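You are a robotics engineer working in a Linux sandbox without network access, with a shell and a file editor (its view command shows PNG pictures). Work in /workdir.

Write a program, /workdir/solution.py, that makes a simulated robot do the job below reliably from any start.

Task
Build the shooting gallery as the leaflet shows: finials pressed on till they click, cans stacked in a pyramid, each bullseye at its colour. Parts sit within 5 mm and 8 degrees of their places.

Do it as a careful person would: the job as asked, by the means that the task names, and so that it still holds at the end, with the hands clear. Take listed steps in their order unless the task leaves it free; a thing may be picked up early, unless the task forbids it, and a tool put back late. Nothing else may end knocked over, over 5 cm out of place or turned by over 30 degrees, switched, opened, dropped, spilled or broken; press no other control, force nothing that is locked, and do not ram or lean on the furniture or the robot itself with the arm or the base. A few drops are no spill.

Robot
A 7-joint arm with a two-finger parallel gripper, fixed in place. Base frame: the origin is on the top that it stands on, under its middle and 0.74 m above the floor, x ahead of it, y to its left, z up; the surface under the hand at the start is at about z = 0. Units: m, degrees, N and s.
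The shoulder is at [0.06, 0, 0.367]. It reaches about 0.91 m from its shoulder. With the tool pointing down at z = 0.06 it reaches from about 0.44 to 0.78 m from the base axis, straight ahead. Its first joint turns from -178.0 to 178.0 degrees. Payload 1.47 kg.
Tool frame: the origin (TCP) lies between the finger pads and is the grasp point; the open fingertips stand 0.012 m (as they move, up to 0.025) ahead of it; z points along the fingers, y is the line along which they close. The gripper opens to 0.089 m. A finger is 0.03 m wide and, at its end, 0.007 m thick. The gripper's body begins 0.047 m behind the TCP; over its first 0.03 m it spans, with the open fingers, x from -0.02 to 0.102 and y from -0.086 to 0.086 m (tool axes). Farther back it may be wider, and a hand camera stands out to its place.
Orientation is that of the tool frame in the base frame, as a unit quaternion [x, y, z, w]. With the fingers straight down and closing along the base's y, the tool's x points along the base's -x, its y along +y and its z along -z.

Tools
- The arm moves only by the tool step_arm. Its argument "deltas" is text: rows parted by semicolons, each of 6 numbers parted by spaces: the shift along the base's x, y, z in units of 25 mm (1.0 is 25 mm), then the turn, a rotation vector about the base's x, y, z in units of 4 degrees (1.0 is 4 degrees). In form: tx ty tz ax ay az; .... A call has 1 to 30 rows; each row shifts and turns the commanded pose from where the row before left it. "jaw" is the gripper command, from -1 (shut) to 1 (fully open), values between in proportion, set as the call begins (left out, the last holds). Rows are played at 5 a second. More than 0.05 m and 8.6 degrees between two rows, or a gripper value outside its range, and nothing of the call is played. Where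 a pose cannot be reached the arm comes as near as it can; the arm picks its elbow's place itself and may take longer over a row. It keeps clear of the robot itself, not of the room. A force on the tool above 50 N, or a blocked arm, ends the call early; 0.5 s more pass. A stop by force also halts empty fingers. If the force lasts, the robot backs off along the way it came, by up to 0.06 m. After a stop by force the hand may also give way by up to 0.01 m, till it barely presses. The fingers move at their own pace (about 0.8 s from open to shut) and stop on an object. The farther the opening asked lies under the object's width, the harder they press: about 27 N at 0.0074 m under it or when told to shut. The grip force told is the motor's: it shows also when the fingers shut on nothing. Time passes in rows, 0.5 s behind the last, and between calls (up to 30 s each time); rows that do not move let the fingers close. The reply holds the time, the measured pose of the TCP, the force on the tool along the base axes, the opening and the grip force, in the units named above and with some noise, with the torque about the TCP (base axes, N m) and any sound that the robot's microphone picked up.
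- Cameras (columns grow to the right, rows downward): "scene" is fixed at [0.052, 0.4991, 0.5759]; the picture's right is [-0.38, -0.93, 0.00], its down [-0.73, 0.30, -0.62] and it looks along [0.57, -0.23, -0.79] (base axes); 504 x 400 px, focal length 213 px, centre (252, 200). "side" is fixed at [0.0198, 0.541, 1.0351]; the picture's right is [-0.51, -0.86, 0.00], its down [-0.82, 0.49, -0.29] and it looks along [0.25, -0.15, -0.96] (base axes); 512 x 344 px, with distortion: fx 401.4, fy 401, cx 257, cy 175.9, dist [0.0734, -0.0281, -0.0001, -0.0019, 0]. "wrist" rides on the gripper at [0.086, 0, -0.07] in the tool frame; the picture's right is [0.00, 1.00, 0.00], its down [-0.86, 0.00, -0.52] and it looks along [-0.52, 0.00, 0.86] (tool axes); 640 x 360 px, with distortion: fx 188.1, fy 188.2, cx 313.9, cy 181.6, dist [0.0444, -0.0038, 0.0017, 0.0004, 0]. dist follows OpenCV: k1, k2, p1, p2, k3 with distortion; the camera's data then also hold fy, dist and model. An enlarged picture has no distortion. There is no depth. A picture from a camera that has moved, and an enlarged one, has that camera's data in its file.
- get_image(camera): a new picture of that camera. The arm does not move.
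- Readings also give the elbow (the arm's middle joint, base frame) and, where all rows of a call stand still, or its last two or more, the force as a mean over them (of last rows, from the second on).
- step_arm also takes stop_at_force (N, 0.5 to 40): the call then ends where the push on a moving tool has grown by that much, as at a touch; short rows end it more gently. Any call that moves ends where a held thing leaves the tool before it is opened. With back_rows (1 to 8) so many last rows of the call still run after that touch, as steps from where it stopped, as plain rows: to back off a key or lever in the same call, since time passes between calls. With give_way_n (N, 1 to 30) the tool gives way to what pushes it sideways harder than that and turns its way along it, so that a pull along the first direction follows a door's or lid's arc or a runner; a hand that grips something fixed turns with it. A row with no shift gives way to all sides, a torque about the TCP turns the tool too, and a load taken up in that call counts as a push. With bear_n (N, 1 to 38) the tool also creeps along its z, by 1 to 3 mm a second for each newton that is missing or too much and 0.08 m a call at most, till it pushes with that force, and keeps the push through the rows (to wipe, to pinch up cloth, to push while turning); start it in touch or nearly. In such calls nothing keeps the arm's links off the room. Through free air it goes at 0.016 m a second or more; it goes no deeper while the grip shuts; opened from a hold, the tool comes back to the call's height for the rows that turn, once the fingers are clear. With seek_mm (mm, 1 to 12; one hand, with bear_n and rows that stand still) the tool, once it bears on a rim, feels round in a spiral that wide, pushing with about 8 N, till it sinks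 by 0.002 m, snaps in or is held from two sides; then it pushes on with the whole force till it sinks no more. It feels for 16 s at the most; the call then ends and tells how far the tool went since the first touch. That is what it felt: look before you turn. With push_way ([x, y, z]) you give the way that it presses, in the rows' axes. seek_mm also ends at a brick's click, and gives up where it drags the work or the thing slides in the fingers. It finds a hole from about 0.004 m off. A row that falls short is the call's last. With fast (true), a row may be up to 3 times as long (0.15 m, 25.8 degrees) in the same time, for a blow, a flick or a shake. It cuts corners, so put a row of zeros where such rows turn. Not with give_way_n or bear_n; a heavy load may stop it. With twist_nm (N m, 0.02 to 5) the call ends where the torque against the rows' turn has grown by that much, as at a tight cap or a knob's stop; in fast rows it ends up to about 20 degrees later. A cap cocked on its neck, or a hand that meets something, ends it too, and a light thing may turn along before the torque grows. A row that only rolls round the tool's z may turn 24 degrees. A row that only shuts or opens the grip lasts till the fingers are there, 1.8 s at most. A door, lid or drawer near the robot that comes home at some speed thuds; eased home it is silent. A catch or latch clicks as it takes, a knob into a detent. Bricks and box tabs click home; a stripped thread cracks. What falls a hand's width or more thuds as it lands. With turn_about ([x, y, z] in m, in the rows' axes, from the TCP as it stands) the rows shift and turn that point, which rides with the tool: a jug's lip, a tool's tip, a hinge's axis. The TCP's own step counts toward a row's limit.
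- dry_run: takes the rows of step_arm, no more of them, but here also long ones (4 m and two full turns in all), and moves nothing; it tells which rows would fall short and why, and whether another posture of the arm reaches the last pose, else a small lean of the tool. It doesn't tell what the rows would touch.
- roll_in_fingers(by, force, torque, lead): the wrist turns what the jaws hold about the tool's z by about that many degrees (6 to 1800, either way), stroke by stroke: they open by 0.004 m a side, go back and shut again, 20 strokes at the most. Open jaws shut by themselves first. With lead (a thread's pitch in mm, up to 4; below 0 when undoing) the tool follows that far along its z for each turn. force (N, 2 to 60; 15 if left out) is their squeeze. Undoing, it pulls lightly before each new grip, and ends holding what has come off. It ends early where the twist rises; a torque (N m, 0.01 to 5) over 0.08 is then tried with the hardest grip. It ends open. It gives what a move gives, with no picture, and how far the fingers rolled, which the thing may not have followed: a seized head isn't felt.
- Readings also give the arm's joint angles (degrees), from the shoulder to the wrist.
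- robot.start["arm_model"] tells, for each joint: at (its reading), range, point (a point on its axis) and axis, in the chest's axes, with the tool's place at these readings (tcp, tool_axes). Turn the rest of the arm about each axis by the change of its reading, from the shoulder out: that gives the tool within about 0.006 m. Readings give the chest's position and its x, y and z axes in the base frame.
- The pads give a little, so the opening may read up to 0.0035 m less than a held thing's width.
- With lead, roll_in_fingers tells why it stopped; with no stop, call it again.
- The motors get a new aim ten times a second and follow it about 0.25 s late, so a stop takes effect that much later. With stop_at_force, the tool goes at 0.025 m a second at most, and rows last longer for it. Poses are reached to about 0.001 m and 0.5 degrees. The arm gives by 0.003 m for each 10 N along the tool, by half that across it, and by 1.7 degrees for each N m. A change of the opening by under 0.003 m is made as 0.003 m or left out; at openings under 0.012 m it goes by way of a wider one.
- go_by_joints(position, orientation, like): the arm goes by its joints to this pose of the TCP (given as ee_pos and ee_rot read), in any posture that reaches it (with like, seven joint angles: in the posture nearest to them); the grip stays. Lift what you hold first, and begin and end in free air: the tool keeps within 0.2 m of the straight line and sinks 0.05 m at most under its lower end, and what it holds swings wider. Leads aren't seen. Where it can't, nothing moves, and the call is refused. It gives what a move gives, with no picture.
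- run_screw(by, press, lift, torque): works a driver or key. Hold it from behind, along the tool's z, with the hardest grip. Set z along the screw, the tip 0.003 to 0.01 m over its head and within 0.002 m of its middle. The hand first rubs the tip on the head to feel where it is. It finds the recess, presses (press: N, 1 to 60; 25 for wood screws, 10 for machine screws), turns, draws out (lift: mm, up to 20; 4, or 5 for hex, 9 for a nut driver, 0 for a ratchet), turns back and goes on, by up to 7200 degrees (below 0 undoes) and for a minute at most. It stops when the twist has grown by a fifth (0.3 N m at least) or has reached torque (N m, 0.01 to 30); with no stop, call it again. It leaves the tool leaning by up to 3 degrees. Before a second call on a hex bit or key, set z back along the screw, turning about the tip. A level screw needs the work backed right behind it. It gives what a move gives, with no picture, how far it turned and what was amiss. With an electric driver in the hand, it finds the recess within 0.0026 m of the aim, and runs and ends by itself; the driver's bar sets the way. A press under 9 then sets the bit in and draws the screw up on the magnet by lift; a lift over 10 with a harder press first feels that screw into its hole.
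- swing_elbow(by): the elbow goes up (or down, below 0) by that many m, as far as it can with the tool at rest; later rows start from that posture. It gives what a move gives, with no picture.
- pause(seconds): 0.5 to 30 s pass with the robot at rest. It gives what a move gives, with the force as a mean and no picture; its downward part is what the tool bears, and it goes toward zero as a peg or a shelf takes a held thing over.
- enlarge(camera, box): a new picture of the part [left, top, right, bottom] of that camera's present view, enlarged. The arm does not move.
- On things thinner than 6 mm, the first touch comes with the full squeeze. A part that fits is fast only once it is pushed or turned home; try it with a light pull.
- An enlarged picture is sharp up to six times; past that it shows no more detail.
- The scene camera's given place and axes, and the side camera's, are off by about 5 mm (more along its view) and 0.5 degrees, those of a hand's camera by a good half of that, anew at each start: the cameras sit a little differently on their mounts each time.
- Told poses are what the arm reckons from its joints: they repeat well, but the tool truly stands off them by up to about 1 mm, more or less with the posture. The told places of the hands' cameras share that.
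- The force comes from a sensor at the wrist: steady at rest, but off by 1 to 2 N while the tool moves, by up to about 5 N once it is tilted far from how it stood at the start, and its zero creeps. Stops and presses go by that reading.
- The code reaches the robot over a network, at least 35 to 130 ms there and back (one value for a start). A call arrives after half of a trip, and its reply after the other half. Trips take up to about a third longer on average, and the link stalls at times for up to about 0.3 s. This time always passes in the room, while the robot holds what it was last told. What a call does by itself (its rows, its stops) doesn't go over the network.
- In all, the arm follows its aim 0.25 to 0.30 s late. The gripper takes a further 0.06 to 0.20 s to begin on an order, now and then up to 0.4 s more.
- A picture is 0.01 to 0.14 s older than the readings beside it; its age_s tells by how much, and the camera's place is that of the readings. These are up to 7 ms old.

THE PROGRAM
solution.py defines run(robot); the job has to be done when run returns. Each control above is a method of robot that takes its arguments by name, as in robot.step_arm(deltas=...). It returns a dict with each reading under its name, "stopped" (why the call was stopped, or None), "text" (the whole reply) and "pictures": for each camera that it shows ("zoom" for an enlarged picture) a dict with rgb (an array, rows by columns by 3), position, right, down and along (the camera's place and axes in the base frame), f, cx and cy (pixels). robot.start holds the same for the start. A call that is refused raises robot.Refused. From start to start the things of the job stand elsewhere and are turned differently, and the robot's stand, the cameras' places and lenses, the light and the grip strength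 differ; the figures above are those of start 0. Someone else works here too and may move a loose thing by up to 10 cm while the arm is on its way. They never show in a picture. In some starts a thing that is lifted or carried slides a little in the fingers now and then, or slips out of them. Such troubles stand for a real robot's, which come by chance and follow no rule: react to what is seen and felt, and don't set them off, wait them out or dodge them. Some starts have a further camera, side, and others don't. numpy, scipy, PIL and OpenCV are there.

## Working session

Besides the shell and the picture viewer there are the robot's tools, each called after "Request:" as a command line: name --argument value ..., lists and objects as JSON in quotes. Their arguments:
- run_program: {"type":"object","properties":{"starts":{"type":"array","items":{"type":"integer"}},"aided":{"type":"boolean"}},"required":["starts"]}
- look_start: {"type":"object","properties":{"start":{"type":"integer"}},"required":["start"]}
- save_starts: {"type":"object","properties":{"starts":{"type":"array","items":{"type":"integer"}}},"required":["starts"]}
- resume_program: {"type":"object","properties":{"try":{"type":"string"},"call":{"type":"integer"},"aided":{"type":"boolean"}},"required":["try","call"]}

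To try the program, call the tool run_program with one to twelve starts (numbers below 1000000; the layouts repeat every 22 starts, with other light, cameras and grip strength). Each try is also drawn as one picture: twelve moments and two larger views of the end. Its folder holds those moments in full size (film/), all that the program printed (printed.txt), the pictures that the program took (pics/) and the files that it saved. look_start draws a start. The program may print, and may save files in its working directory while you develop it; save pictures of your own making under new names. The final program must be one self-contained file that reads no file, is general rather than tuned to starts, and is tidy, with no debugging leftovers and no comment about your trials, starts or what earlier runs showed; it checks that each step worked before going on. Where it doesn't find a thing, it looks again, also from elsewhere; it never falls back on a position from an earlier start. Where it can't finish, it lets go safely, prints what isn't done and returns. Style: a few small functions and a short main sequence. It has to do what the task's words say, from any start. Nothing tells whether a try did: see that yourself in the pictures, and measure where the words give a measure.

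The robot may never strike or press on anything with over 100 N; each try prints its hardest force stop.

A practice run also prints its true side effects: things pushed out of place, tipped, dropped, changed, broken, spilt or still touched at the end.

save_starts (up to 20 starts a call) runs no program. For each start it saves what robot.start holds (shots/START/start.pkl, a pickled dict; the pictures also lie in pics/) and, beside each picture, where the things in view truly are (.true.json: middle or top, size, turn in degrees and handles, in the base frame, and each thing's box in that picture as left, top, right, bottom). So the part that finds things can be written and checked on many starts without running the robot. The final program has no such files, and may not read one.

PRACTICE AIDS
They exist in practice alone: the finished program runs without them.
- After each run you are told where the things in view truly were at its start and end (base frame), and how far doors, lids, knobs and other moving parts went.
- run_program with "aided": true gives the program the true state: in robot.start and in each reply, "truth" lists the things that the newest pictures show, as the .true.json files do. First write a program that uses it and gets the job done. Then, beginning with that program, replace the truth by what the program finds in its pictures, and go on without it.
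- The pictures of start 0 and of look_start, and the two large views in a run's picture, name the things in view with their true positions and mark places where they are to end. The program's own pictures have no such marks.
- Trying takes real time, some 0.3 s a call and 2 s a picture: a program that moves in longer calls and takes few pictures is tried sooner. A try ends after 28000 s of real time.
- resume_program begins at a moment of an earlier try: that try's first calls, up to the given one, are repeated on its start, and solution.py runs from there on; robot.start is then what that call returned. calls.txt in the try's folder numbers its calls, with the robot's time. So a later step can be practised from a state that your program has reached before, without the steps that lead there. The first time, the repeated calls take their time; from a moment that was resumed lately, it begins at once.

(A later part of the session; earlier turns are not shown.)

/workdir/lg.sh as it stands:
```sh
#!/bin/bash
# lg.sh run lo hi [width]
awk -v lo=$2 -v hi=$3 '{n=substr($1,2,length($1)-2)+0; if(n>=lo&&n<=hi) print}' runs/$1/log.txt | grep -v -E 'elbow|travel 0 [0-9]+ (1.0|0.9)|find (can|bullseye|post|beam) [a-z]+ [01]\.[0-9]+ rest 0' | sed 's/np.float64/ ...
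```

```bash
cd /workdir; ./lg.sh 036_start141 140 400 190
```

```text
[145] sight slat [-0.01 0.18 0.44 2.02 -0.12 0.07] 1.0 [] 0
[145] RESULT slat green [-0.01 0.18 0.44 2.02 -0.12 0.07]
[145] plan slat teal rest 0 cost 1.1 grip [20. 0. 6.8 0. -5. 0. ] pick [-335. 43. 8.] yaw 90 tilt 5 roll 0 61 seat
[152] sight slat [-0.17 2.71 0.04 -0. 0. 0.05] 0.83 [] 0
[159] closed 6.1 [0.6 1.28 0.66] [-0.3, 0.3, 0.1] [0.09, 0.08, 0.01] 26.9
[160] lifted 6.1 [0.5, -0.3, -0.3] [0.05, 0.06, 0.01]
[160] travel 0/-20 255 0.25 0.3 [ 19.51 54. 164.1 ]
[164] in hand [-0.12 -0.26 -0.59 -0.24 -0.03 -0.05] [0.79, 0.79, 0.77]
[167] lined up [-0.01 -0.09 -0.21 0.34 0.26 0.18]
[168] lowered [ 1.15 -0.35 0.06 -0.1 -0.18 0.01] [0.4, -0.6, 1.1] [0.02, 0.04, -0.01] 6.1
[176] sight slat [ 0. -0.01 -0.04 0.22 -0.11 -0.03] 0.87 [] 0
[176] RESULT slat teal [ 0. -0.01 -0.04 0.22 -0.11 -0.03]
[176] plan slat blue rest 0 cost 0.7 grip [20. 0. 5.5 0. 0. 0. ] pick [ 21. 162. 6.] yaw 0 tilt 0 roll 0 220 seat
[182] sight slat [ 0.52 0.19 -0.11 0. -0. -0.04] 0.97 [] 0
[187] closed 6.1 [-0.1 -0.17 0.22] [0.3, -0.5, 0.1] [0.09, 0.02, 0.04] 26.7
[188] lifted 6.1 [0.5, -0.6, -0.3] [0.09, 0.07, 0.0]
[192] in hand [ 0.02 -0.87 -0.36 0.19 0.03 -0.55] [0.55, 0.48, 0.64]
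[194] lined up [ 0.22 0.29 -0.25 0.13 -0.12 0.06]
[195] lowered [ 0.85 1.1 32.82 -0.2 -0.51 0.06] [0.6, -0.5, -0.4] [0.11, 0.04, -0.03] 6.4
[198] in hand [ 4.34 -0.24 -11.82 0.77 -12.12 0.9 ] [0.58, 0.65, 0.75]
[202] lined up [-0.13 -0.64 0.4 0.19 0.15 0.19]
[203] lowered [ 2.72 2.82 15.17 0.95 -0.12 -0.76] [2.8, -1.7, -1.4] [0.16, -0.02, -0.16] 6.4
[206] in hand [-0.06 -0.34 -0.49 -0. -0.04 0.51] [0.7, 0.69, 0.69]
[208] lined up [ 0.24 -0.25 -0.11 -0.01 0.06 -0.15]
[209] lowered [ 1.18 1.79 13.17 0.55 -0.2 -0.57] [3.2, -1.3, -1.3] [0.12, -0.17, -0.23] 6.7
[212] in hand [-1.08 1.27 -0.53 -0.73 -5.03 -2. ] [0.35, 0.4, 0.52]
[215] lined up [ 0.11 -0.02 -0.02 -0.15 -0.05 -0.17]
[216] lowered [ 0.35 -0.03 33.81 -0.28 0.02 -0.04] [3.4, -0.7, -1.7] [0.18, -0.2, -0.38] 6.7
[219] in hand [-0.05 0.18 0.15 -0.02 0. -0.07] [0.46, 0.43, 0.53]
[221] lined up [-0.01 0.19 0.14 0.14 0.19 -0.02]
[222] lowered [ 0.54 0.89 29.37 0.29 -0.34 -0.52] [1.1, 0.9, -1.0] [0.22, -0.06, -0.24] 6.4
[225] in hand [ 4.95 0.5 -14.26 0.11 -8.37 -0.89] [0.44, 0.52, 0.59]
[229] lined up [-0.57 0.52 -0.37 -0.08 0.01 -0.04]
[230] lowered [ 0.05 0.52 42.3 0.06 -0.05 -0.07] [0.2, -1.0, 0.9] [0.19, -0.01, -0.08] 6.1
[234] Trouble with the blue slat: it does not go in
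[280] leaflet [-0.01 0.08 0. -0. -0. -0.03] 0.7483443708609272
[280] find slat blue 0.83 rest 0 [ -5. 161. -0. 0. 0. -0.] rivals 0
[280] find finial white 0.93 rest 1 [-263. 237. -11. 0. 0. -66.] 1:0.93 1:0.60 1:0.60 rivals 0
[280] find finial white 0.93 rest 0 [245. 137. 0. -0. 0. 0.] 1:0.66 1:0.59 1:0.55 rivals 1
[280] plan slat blue rest 0 cost 0.7 grip [20. 0. 5.5 0. 0. 0. ] pick [ 15. 161. 5.] yaw 0 tilt 0 roll 0 223 seat
[285] sight slat [ 0.36 0.08 0.09 0. -0. -0.06] 0.98 [] 0
[292] closed 6.1 [-0.83 -0.1 0.62] [1.0, -0.3, 0.5] [0.07, 0.09, 0.01] 27.0
[293] lifted 6.1 [0.5, -0.5, -0.1] [0.07, 0.06, 0.0]
[297] in hand [ 0.1 -0.11 1.38 -0.08 -0.03 -0.12] [0.85, 0.85, 0.84]
[298] lined up [ 0.2 -0.02 -0.02 -0.24 -0.22 -0.02]
[299] lowered [ 0.98 1.09 1.48 0.14 0.06 -0.02] [0.0, 0.0, 1.2] [-0.02, 0.03, 0.01] 6.1
[306] sight slat [-0. 0.26 0.66 2.11 -0.06 0.17] 1.0 [] 0
[306] RESULT slat blue [-0. 0.26 0.66 2.11 -0.06 0.17]
[306] plan beam red rest 0 cost 1.7 grip [-70. 0. 3.7 0. -5. 0. ] pick [336. -46. 4.] yaw 90 tilt 5 roll 0 93 seat
[312] sight beam [-0.39 0.81 0.13 0. 0. -0.03] 0.97 [] 0
[319] closed 28.2 [-0.23 -0.55 0.78] [0.3, -0.4, 0.5] [0.03, 0.08, 0.01] 28.3
[320] lifted 28.2 [0.1, -0.6, -0.5] [0.06, 0.04, 0.02]
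[326] in hand [-0.02 0.19 -0.03 -0. -0.2 0.16] [0.86, 0.87, 0.87]
[330] lined up [ 0.36 -0.3 -0.75 -0.3 0.2 -0.41]
[331] lowered [ 0.62 0.02 9.6 -0.16 -0.48 -0.04] [-0.1, -0.2, 1.1] [-0.08, -0.13, -0.01] 28.2
[334] in hand [ 0.51 -0.23 10.6 -0.07 -8.08 -0.17] [0.21, 0.83, 0.84]
[336] lined up [-0.18 -0.11 -0.3 -0.16 0.28 0.01]
[337] lowered [-0.27 -0.02 7.97 0.2 0.3 0. ] [0.2, -0.2, 1.3] [0.08, 0.07, -0.01] 28.2
[340] in hand [ 0.05 -0.01 11.64 -0.04 -8.96 0.01] [0.08, 0.82, 0.82]
[344] lined up [ 0.35 -0.71 -0.45 0.34 0.25 -0.08]
[345] lowered [ 0.21 0.06 8.39 -0.03 -0.04 0.01] [0.4, 0.0, 1.3] [0.04, 0.04, 0.02] 28.2
[348] in hand [ 0.19 -0.02 11.1 -0.04 -8.31 -0.02] [0.23, 0.89, 0.86]
[352] lined up [ 0.02 -0.36 -0.15 0.02 -0.04 0.04]
[353] lowered [ 0.07 -0.01 8.36 -0.01 0.32 0.05] [0.0, -0.1, 1.0] [-0.13, -0.12, 0.0] 28.2
[356] in hand [ 0.2 0.07 10.56 0. -8.53 0.06] [0.02, 0.97, 0.95]
[358] lined up [-0.19 -0.25 -0.23 -0.13 -0.26 0.05]
[359] lowered [-0.95 -0.19 9.15 -0.05 0.05 -0.12] [0.3, -0.6, 1.6] [-0.11, -0.15, 0.01] 28.2
[362] in hand [ 0.09 0.02 10.29 -0.06 -8.45 0.01] [0.0, 0.94, 0.94]
[366] lined up [ 0.57 0.14 1.86 0.07 -0.56 -0. ]
[367] lowered [ 3.18 1.63 28. 0.24 -2.57 -0.06] [1.1, 0.0, 0.4] [-0.08, 0.05, 0.09] 28.2
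[368] travel 0/-20 255 -0.98 -1.0 [335.2 -45.43 38.65]
[372] Trouble with the red beam: it does not go in
```

```bash
cd /workdir; cat src/c_kit.py
```

```text
# ---------------------------------------------------------------- the kit

TABLE_TOP, BOARD_TOP, BLOCK_TOP, HOLE_FLOOR, POST_TOP = -11, 18, 36, 3, 128
PAD = 15.5
DOTS = (-90, -30, 30, 90)
MAT, BOARD = box(span(351), (-124, 176), (TABLE_TOP, 0)), box(span(145), span(80), (0, BOARD_TOP))
BLOCK = box(span(54), span(18, -2), (BOARD_TOP, BLOCK_TOP))
TABLE = box(span(1500), span(1500), (-100, TABLE_TOP))
SHEET = at(0, 198, TABLE_TOP) @ turn(x=-27.3)
LEAFLET = [box(span(210), (3, 60), (0, 311)).put(SHEET), box(span(210), (232, 400), (TABLE_TOP, 50))]
LEAFLET_OUTLINE = Shape(apply(SHEET, corners(span(211), [0], [0, 311])), "any")
TUB = box((382, 620), (-31, 280), (TABLE_TOP, 68))
SURROUND, LABEL = box(span(157), span(92), (0, 12)), box(span(53), span(9, -107), span(0.1))
STOPS = [box(span(12), span(92), (0, 12)), box(span(157), span(12), (0, 12)),
         *(box(span(21, x), span(21, y), (0, 12)) for x in (-136, 136) for y in (-71, 71))]
WALLS = [box(span(1500), (400, 500), (0, 1500)), box((-700, -590), span(1500), (0, 1500))]
GROUND = [TABLE, MAT, BOARD, BLOCK]
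ROOM = [*GROUND, *STOPS, TUB, *WALLS]


def dot(x):
    return Shape(ring(7.8, BOARD_TOP, x, -68), "colour")


BOARD_SHAPES = [
    *map(dot, DOTS),
    *(Shape(ring(12.5, BLOCK_TOP, x, -2), "dark") for x in (-29, 0, 29)),
    *(Shape(ring(14.5, BLOCK_TOP, x, -2), "bright") for x in (-29, 0, 29)),
    Shape(corners(span(145), span(80), [BOARD_TOP]), "any")]


def ground(points):
    """The height of the surface under each point."""
    tops = [np.where((np.abs(points[..., :2] - solid.pose[:2, 3]) < solid.half[:2]).all(-1),
                     solid.pose[2, 3] + solid.half[2], TABLE_TOP) for solid in (MAT, BOARD, BLOCK)]
    return np.max(tops, axis=0)


def sunk(points):
    """How far the lowest of the points lies under the surface."""
    return (ground(points) - points[:, 2]).max()


@dataclass(eq=False)
class Rest:
    """A way in which a part stands or lies on a level surface.

    pose:   the part's pose over the origin
    yaws:   the headings at which it is searched for
    shapes: the outlines that it shows
    grips:  poses of the fingertips over the origin, each with a cost
    rolls:  by how much the jaws may be askew as they close on it
    """
    pose: np.ndarray
    yaws: range
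    shapes: list
    grips: list
    rolls: range = range(1)


@dataclass(eq=False)
class Kind:
    """A sort of part.

    turns:  motions that leave it looking the same
    rests:  how it may stand or lie, upright first
    holder: what keeps it upright on the mat at first
    """
    name: str
    solids: list
    turns: list
    rests: list
    holder: list = ()

    def __post_init__(self):
        self.skin = np.concatenate([solid.skin(6) for solid in self.solids])

    def cloud(self, pose):
        return apply(pose, self.skin)

    def rest(self, pose):
        return min(self.rests, key=lambda rest: tilt(pose @ inv(rest.pose)))

    def stance(self, pose):
        """The frame of the surface on which it would rest in this pose."""
        return pose @ inv(self.rest(pose).pose)

    def righted(self, pose):
        """Of the poses that look the same, the one that is nearest to a way of resting."""
        return min((pose @ turned for turned in self.turns), key=lambda same: tilt(self.stance(same)))

    def alike(self, pose):
        """The poses that look the same and have the same side up."""
        level = self.rest(pose).pose
        return [pose @ turned for turned in self.turns if tilt(level @ turned @ inv(level)) < 1]

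    def width(self, grip):
        """How far apart the jaws are when they hold it."""
        x, y, z = coordinates(grip, self.skin)
        return np.ptp(y[(np.abs(x) < PAD) & (z > -1)])

    def ways(self, pose):
        """All the poses in which it could rest at the same place."""
        return [at(*self.stance(pose)[:3, 3]) @ turn(z=yaw) @ rest.pose for rest in self.rests for yaw in rest.yaws]

    def tumbled(self, middle):
        """Poses that are turned in all directions, with the middle of the body at one place."""
        poses = [motion([*middle, *vector]) @ turn(10, 15, 20) @ inv(self.solids[0].pose)
                 for vector in Rotation.create_group("I").as_rotvec(degrees=True)]
        return [self.righted(pose) for pose in poses if sunk(self.cloud(pose)) < 12]


@dataclass(eq=False)
class Part:
    """A part, and other poses that it may have instead."""
    kind: Kind
    colour: str
    pose: np.ndarray
    rivals: list = ()

    @property
    def solids(self):
        return [solid.put(self.pose) for solid in self.kind.solids]


def grips(heights, leans, offsets=(0,), yaws=(0,)):
    """Hand poses that lean and are shifted toward the camera. Each height of the pads' lowest corner has a cost."""
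    return [(turn(z=yaw) @ at(offset, 0, height + PAD * abs(np.sin(np.radians(lean)))) @ turn(y=lean),
             heights[height] + abs(lean) / 40 + abs(offset) / 60)
            for height, lean, offset, yaw in product(heights, leans, offsets, yaws)]


def tipping_grips(height, x, z, leans=range(30, 61, 5)):
    """Hand poses that lean toward +x, so as to tip a part up. The edge of the fingertips passes through (x, z)."""
    return [(at(x + (z - height) / np.tan(np.radians(lean)), 0, height) @ turn(y=lean) @ at(-PAD) @ turn(z=yaw),
             1 + abs(lean - 45) / 40) for lean, yaw in product(leans, (0, 180))]


def pinches(x, z, depths=(3.5, 7), rolls=(0,), yaws=(0,), cost=0.0, leans=range(-60, 61, 10)):
    """Hand poses that have the point (x, z) between the pads, so far from their tips."""
    return [(at(x, 0, z) @ turn(x=roll) @ turn(z=yaw) @ turn(y=lean) @ at(-spot, 0, -depth) @ turn(z=flip),
             cost + abs(lean) / 40 + abs(roll) / 10 + abs(spot) / 15 + 2 - depth / 5)
            for roll, yaw, lean, spot, depth, flip
            in product(rolls, yaws, leans, (-11, -6, 0, 6, 11), depths, ANY_WAY)]


def copies(options, motions, cost):
    """The same grips, made elsewhere on the part."""
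    return [(pose @ tips, own + cost) for pose, (tips, own) in product(motions, options)]


def yaw_turns(step, flips=()):
    return [flip @ turn(z=yaw) for flip in (np.eye(4), *flips) for yaw in range(0, 360, step)]


def upside_down(height):
    return at(z=height) @ turn(x=180)


def lying(radius, middle, roll=0):
    """The pose of a part that lies with its top toward +x."""
    return at(-middle, 0, radius) @ turn(y=90) @ turn(z=roll)


def near_side(points, eye):
    return (points[:, :2] * (eye[:2] - points[:, :2])).sum(1) > 0


def from_below(points, eye):
    return np.full(len(points), eye[2] < -0.25 * norm(eye))


def clear_of_disc(points, eye):
    rays = (eye - points) / norm(eye - points, axis=1)[:, None]
    return (points[:, 2] < 21) & (DISC.distance(points + rays * np.arange(2, 60, 4)[:, None, None]).min(0) > 0.3)


def face_ring(radius, y):
    return apply(at(z=43) @ turn(x=90), ring(radius, -y))


UPRIGHT, ANY_WAY = np.eye(4), (0, 180)

POST_SHAPES = [
    Shape(np.r_[corners(span(11), span(13), [0]), corners(span(12), span(14), [1, 125])], "any"),
    Shape(corners(span(12), span(14), [125]), "any",
          lambda points, eye: (eye[2] > 130) & ((points[:, 0] < 4) | (np.abs(points[:, 1]) > 7))),
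    Shape(np.r_[ring(4.2, 125, -4), ring(4.2, 145, -4), ring(2.2, 149, -4)], "any"),
    Shape(corners([12], span(3.5), [0, 118]), "dark", lambda points, eye: (eye[0] > 30) & (points[:, 2] < 115))]
POST = Kind("post", [box(span(12), span(14), (0, 125)), cylinder(4.2, (125, 149), -4)], [UPRIGHT], [
    Rest(UPRIGHT, range(0, 360, 45), POST_SHAPES, grips({90: 0}, range(-30, 31, 10), yaws=(0, 90, 180, 270))),
    *(Rest(lying(radius, 62, roll), range(0, 360, 6), POST_SHAPES,
           tipping_grips(4, 25, 12) + tipping_grips(4, 5, 12)
           + grips({4: 0.5, 11: 1.4, 17: 2.1}, (-20, 0, 20), range(-50, 51, 20), ANY_WAY), range(-12, 13, 6))
      for radius, roll in ((12, 0), (14, 90), (12, 180), (14, 270)))],
    [box(span(20), span(22), (0, 12))])

SLAT_OUTLINE = Shape(np.r_[corners(span(114.5), span(3), [2, 34]), corners(span(112.5), span(3), [0, 36])], "colour")
SLAT_TOP = Shape(corners(span(113.5), span(3), [36]), "any")
FLAT = at(0, 18, 3) @ turn(x=90)
SLAT = Kind("slat", [box(span(114.5), span(3), (0, 36))], yaw_turns(180, [upside_down(36)]), [
    Rest(UPRIGHT, range(0, 180, 2), [SLAT_OUTLINE, SLAT_TOP],
         grips({6: 0, 16: 0.8}, range(-20, 21, 5), (20, 30))
         + grips({6: 0.7, 16: 1.5, 25: 4}, range(-20, 21, 5), (-70, -55, -35, 50, 70)), range(-9, 10)),
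    Rest(FLAT, range(0, 180, 3), [SLAT_OUTLINE],
         grips({-7: 0, -3: 0.4, 1: 1.2, 3: 3}, range(-45, 46, 15), range(-90, 91, 15))
         + [(FLAT @ tips, cost) for tips, cost in grips({8: 0}, (-15, 0, 15), (0, 25), ANY_WAY)], range(-24, 25, 4))],
    [box(span(6, x), span(11), (0, 12)) for x in (-90, 90)])
ACROSS_POSTS = at(0, 54, POST_TOP) @ FLAT

BEAM = Kind("beam", [box(span(140), span(14), (0, 12))], yaw_turns(180, [upside_down(12)]), [
    Rest(UPRIGHT, range(0, 180, 3),
         [Shape(corners(span(140), span(14), [0, 12]), "colour"),
          *(Shape(ring(6.5, 12, x), "dark") for x in (-124, 124))],
         grips({-4: 0, 2.5: 0.1, 6: 3}, range(-25, 26, 5), (-90, -80, -70, 35, 50, 70, 80, 90)), range(-18, 19, 3))])

LONG = (POST, SLAT, BEAM)

FINIAL_OUTLINE = Shape(np.r_[ring(9.9, 0), ring(10.5, 0.6), ring(10.5, 13), ring(9, 18), ring(4.5, 21)], "any")
FINIAL_HOLE = Shape(ring(4.1, 0.8), "dark", from_below)
ASKEW = [side * yaw for yaw in (4, 8, 12, 16, 20, 40, 65) for side in (-1, 1)]
FINIAL = Kind("finial", [cylinder(10.5, (0, 18)), cylinder(6, (18, 21))], yaw_turns(10), [
    Rest(UPRIGHT, range(1), [Shape(ring(9, 18), "any", near_side), FINIAL_OUTLINE],
         grips({3: 0}, range(-35, 36, 5), (-6, 0, 6)) + grips({6: 1.5}, range(-20, 21, 10), (-6, 0, 6))),
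    Rest(lying(10.5, 10), range(0, 360, 45), [FINIAL_OUTLINE, FINIAL_HOLE],
         tipping_grips(1.5, -4, 10.5) + pinches(-3.5, 10.5, rolls=(0, -10, 10))
         + pinches(0.5, 10.5, (-1.5, 4), yaws=[90], cost=1) + pinches(-1, 10.5, (3.5, 6), yaws=ASKEW, cost=1.5)
         + pinches(-1, 10.5, [1], yaws=range(-20, 21, 2), cost=2.5, leans=(-60, -55, -50, 50, 55, 60))),
    Rest(at(z=11.4) @ turn(y=150) @ at(z=-10.5), range(0, 360, 45), [FINIAL_OUTLINE, FINIAL_HOLE],
         pinches(-2, 15, (5, 9)) + pinches(-1, 13, [7], yaws=(*ASKEW, 90), cost=1.5)),
    Rest(upside_down(21), range(1), [FINIAL_OUTLINE, FINIAL_HOLE], tipping_grips(1.5, 0, 12) + pinches(0, 14))])

CAN_BAND = [Shape(ring(12.5, z), "colour", near_side) for z in (6, 22)]
CAN = Kind("can", [cylinder(12.5, (0, 28))], yaw_turns(10, [upside_down(28)]), [
    Rest(UPRIGHT, range(1), [Shape(ring(12, 28), "any"), *CAN_BAND], grips({3.5: 0}, range(-40, 41, 5), (-6, 0, 3, 6))),
    Rest(lying(12.5, 14), range(0, 180, 30), [Shape(np.r_[ring(12.5, 0), ring(12.5, 28)], "any"), *CAN_BAND],
         tipping_grips(2, -3, 12.5) + pinches(0, 12.5) + pinches(0, 12.5, (-4, 4), yaws=[90], cost=1))])

DISC = cylinder(20, span(3)).put(at(z=43) @ turn(x=90))
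BULLSEYE_SHAPES = [
    Shape(np.r_[face_ring(20, -3), face_ring(20, 3)], "colour", lambda points, _: points[:, 2] > 26),
    Shape(np.r_[corners(span(6.2), span(2.2), [0]), corners(span(7), span(3), [0.8, 24])], "any", clear_of_disc)]
ON_RIM, FLAT_ON_RIM = tipping_grips(1, -2.5, 3.5), grips({1: 0}, [0], yaws=ANY_WAY)
BULLSEYE = Kind("bullseye", [DISC, box(span(7), span(3), (0, 25))], yaw_turns(180), [
    Rest(UPRIGHT, range(0, 180, 15), BULLSEYE_SHAPES, grips({42: 0}, range(-30, 31, 10)), range(-9, 10, 3)),
    Rest(lying(3, 43, 90), range(0, 360, 30), BULLSEYE_SHAPES,
         ON_RIM + copies(ON_RIM, [turn(z=yaw + flip) for yaw in range(-45, 46, 15) for flip in ANY_WAY], 1)
         + copies(FLAT_ON_RIM, [turn(z=yaw) for yaw in range(-30, 31, 15)], 0) + copies(FLAT_ON_RIM, [at(-38)], 0.5)
         + copies(ON_RIM, [at(-33) @ turn(z=flip) for flip in ANY_WAY], 1), range(-20, 21, 5)),
    Rest(at(z=20) @ turn(y=72) @ at(z=-43), range(0, 360, 15), BULLSEYE_SHAPES,
         tipping_grips(8, 0, 16, range(20, 56, 5)) + pinches(0, 32, (4, 10), cost=1), range(-20, 21, 4))],
    [box(span(15), span(11), (0, 12))])


@dataclass(eq=False)
class Seat:
    """A place for a part.

    depth:  how far it is let down into its guides
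    push:   the force that brings it home, in N
    shapes: outlines to aim by
    rounds: how often the work has been taken up at this seat
    """
    kind: Kind
    colour: str
    pose: np.ndarray
    depth: float = 0
    push: float = 3
    shapes: list = ()
    part: Part = None
    rounds: int = 0


def hole(x, y, half_x, half_y, top=BOARD_TOP):
    """The two rims of a chamfered hole."""
    return [Shape(corners(span(half_x + grow, x), span(half_y + grow, y), [top - 1.2 + grow]), "any")
            for grow in (0, 1.2)]


def slot(part):
    """The seat in the holder in which this bullseye stands."""
    x, y = part.pose[:2, 3]
    return Seat(BULLSEYE, part.colour, at(x, y), 12, 6, hole(x, y, 7.3, 3.3, 12))


def peg(x):
    foot, shoulder, tip = (ring(radius, POST_TOP + z, x, 54) for radius, z in ((4.2, 12), (4.2, 20), (2.2, 24)))
    return [Shape(np.r_[foot, shoulder, tip], "any"), Shape(tip, "any")]


def building_order(side, dots):
    """The seats in the leaflet's order. The posts and each row of cans begin at this side: 1 is right, -1 left."""
    slats, rows = zip(("green", "teal", "blue"), BOARD_TOP + 36 * np.arange(3)), [(29, 0, -29), (14.5, -14.5), (0,)]
    return [
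        *(Seat(POST, "wood", at(x, 54, HOLE_FLOOR) @ turn(z=yaw), BOARD_TOP - HOLE_FLOOR, 10, hole(x, 54, 12.2, 14.2))
          for x, yaw in ((120, 180), (-120, 0))[::side]),
        *(Seat(SLAT, colour, at(0, 54, z), POST_TOP - z, 5) for colour, z in slats),
        Seat(BEAM, "red", at(0, 54, POST_TOP), 24, 6),
        *(Seat(FINIAL, "white", at(x, 54, POST_TOP + 12), 12, 5, peg(x)) for x in (-124, 124)),
        *(Seat(CAN, "orange", at(side * x, -2, BLOCK_TOP + 28 * row)) for row, xs in enumerate(rows) for x in xs),
        *(Seat(BULLSEYE, colour, at(x, -52, HOLE_FLOOR), BOARD_TOP - HOLE_FLOOR, 6, [*hole(x, -52, 7.3, 3.3), dot(x)])
          for colour, x in zip(dots, DOTS))]
```

```bash
cd /workdir; ls runs/036_start141 | head -50; ls runs/036_start141/*.jpg | wc -l; ls runs/036_start141/film; cat mo.py; python3 mo.py 2 1.2 036_start141:192,198,212,297,306,334
```

```text
calls.pkl
calls.txt
film
film.png
log.txt
o0070.jpg
o0078.jpg
o0079.jpg
o0090.jpg
o0094.jpg
o0105.jpg
o0106.jpg
o0116.jpg
o0122.jpg
o0123.jpg
o0131.jpg
o0132.jpg
o0145.jpg
o0151.jpg
o0152.jpg
o0163.jpg
o0164.jpg
o0176.jpg
o0181.jpg
o0182.jpg
o0191.jpg
o0192.jpg
o0197.jpg
o0198.jpg
o0205.jpg
o0206.jpg
o0211.jpg
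o0212.jpg
o0218.jpg
o0219.jpg
o0224.jpg
o0225.jpg
o0284.jpg
o0285.jpg
o0296.jpg
o0297.jpg
o0306.jpg
o0311.jpg
o0312.jpg
o0325.jpg
o0326.jpg
o0333.jpg
o0334.jpg
o0339.jpg
o0340.jpg
192
00_0s.png
01_88s.png
02_221s.png
03_347s.png
04_684s.png
05_1095s.png
06_1497s.png
07_2056s.png
08_2832s.png
09_3310s.png
10_3878s.png
11_4335s.png
import cv2,sys,numpy as np,glob
# mo.py cols scale run:n,n,n ...
cols,sc=int(sys.argv[1]),float(sys.argv[2]); ims=[]
for a in sys.argv[3:]:
    r,ns=a.split(':')
    for n in ns.split(','):
        im=cv2.imread('runs/%s/o%04d.jpg'%(r,int(n)))
        if im is None: print('no',r,n); continue
        im=cv2.resize(im,(int(640*sc),int(360*sc)),interpolation=cv2.INTER_AREA); cv2.putText(im,r[4:]+' '+n,(5,16),0,0.5,(255,0,255),1); ims.append(im)
while len(ims)%cols: ims.append(ims[0]*0)
cv2.imwrite('v/a.png',np.vstack([np.hstack(ims[i:i+cols]) for i in range(0,len(ims),cols)]))
```

View /workdir/v/a.png

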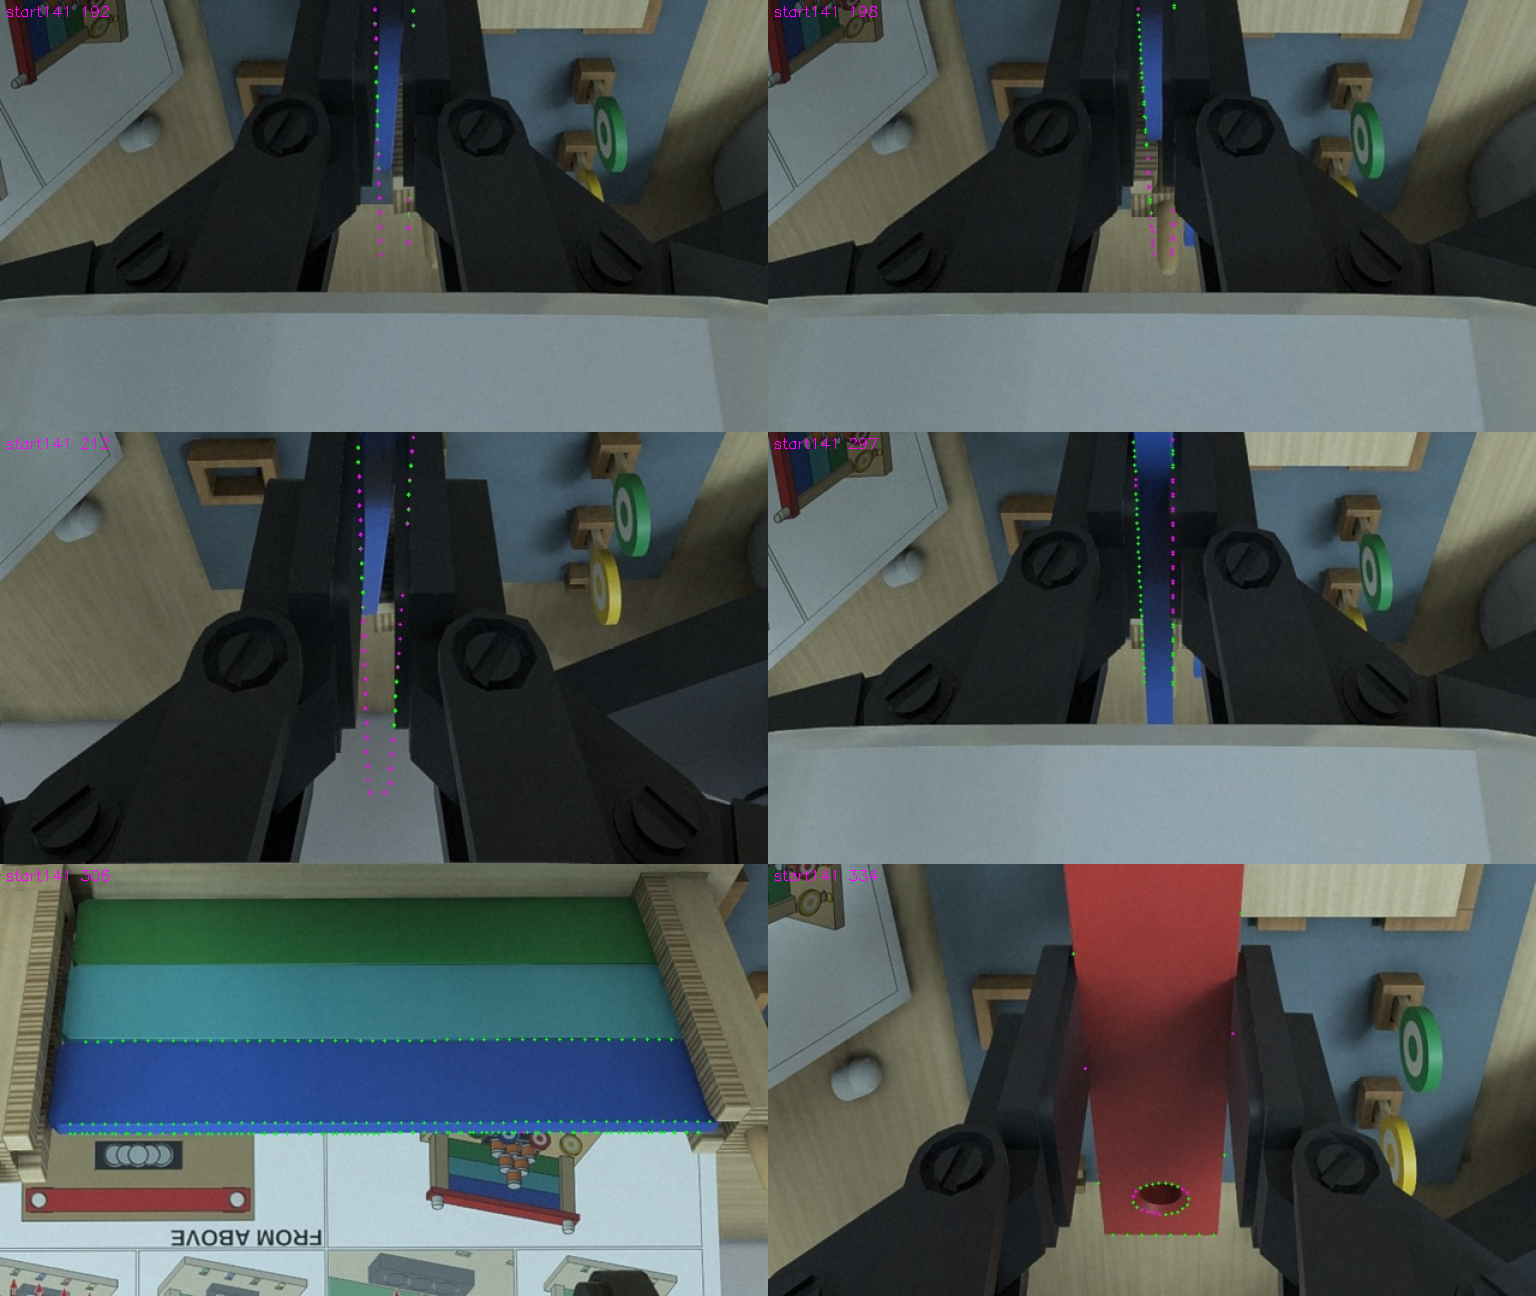

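```bash
cd /workdir; ls runs/036_start141/pics | head -5; ls runs/036_start141/pics | wc -l; ls runs/036_start141/pics | awk -F_ '{n=$1+0; if(n>=140&&n<=345) printf "%s ", $0}' | tr ' ' '\n' | grep png | tr '\n' ' '; sed -n 188,236p runs/036_start141/calls.txt | cut -c1-170
```

```text
000_scene.json
000_scene.png
000_side.json
000_side.png
000_wrist.json
1176
145_zoom.png 146_zoom.png 155_zoom.png 156_zoom.png 171_zoom.png 178_zoom.png 179_zoom.png 191_zoom.png 192_zoom.png 205_zoom.png 210_zoom.png 212_zoom.png 221_zoom.png 222_zoom.png 228_zoom.png 229_zoom.png 236_zoom.png 237_zoom.png 243_zoom.png 244_zoom.png 250_zoom.png 251_zoom.png 256_zoom.png 257_zoom.png 279_zoom.png 280_wrist.png 286_zoom.png 287_wrist.png 292_zoom.png 293_wrist.png 298_zoom.png 299_wrist.png 302_zoom.png 303_wrist.png 307_zoom.png 308_wrist.png 311_zoom.png 312_wrist.png 315_zoom.png 316_wrist.png 321_zoom.png 322_zoom.png 333_zoom.png 334_zoom.png 344_zoom.png 188 337.7 s step_arm
189 341.3 s step_arm
190 342.5 s step_arm
191 342.6 s enlarge
192 342.7 s enlarge
193 344.9 s step_arm
194 345.9 s step_arm
195 347.3 s step_arm
196 348.9 s step_arm
197 349.0 s enlarge
198 349.1 s enlarge
199 351.2 s step_arm
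200 352.2 s step_arm
201 353.2 s step_arm
202 354.2 s step_arm
203 356.5 s step_arm
204 358.5 s step_arm
205 358.6 s enlarge
206 358.6 s enlarge
207 360.8 s step_arm
208 361.8 s step_arm
209 364.0 s step_arm
210 366.0 s step_arm
211 366.1 s enlarge
212 366.2 s enlarge
213 368.4 s step_arm
214 369.4 s step_arm
215 370.4 s step_arm
216 371.9 s step_arm
217 373.4 s step_arm
218 373.5 s enlarge
219 373.7 s enlarge
220 375.9 s step_arm
221 376.9 s step_arm
222 378.6 s step_arm
223 380.2 s step_arm
224 380.2 s enlarge
225 380.3 s enlarge
226 382.1 s step_arm
227 383.1 s step_arm
228 384.1 s step_arm
229 385.1 s step_arm
230 386.2 s step_arm
231 387.6 s step_arm
232 391.4 s step_arm
233 393.4 s step_arm
234 394.9 s step_arm
235 395.9 s step_arm
236 397.3 s step_arm
```

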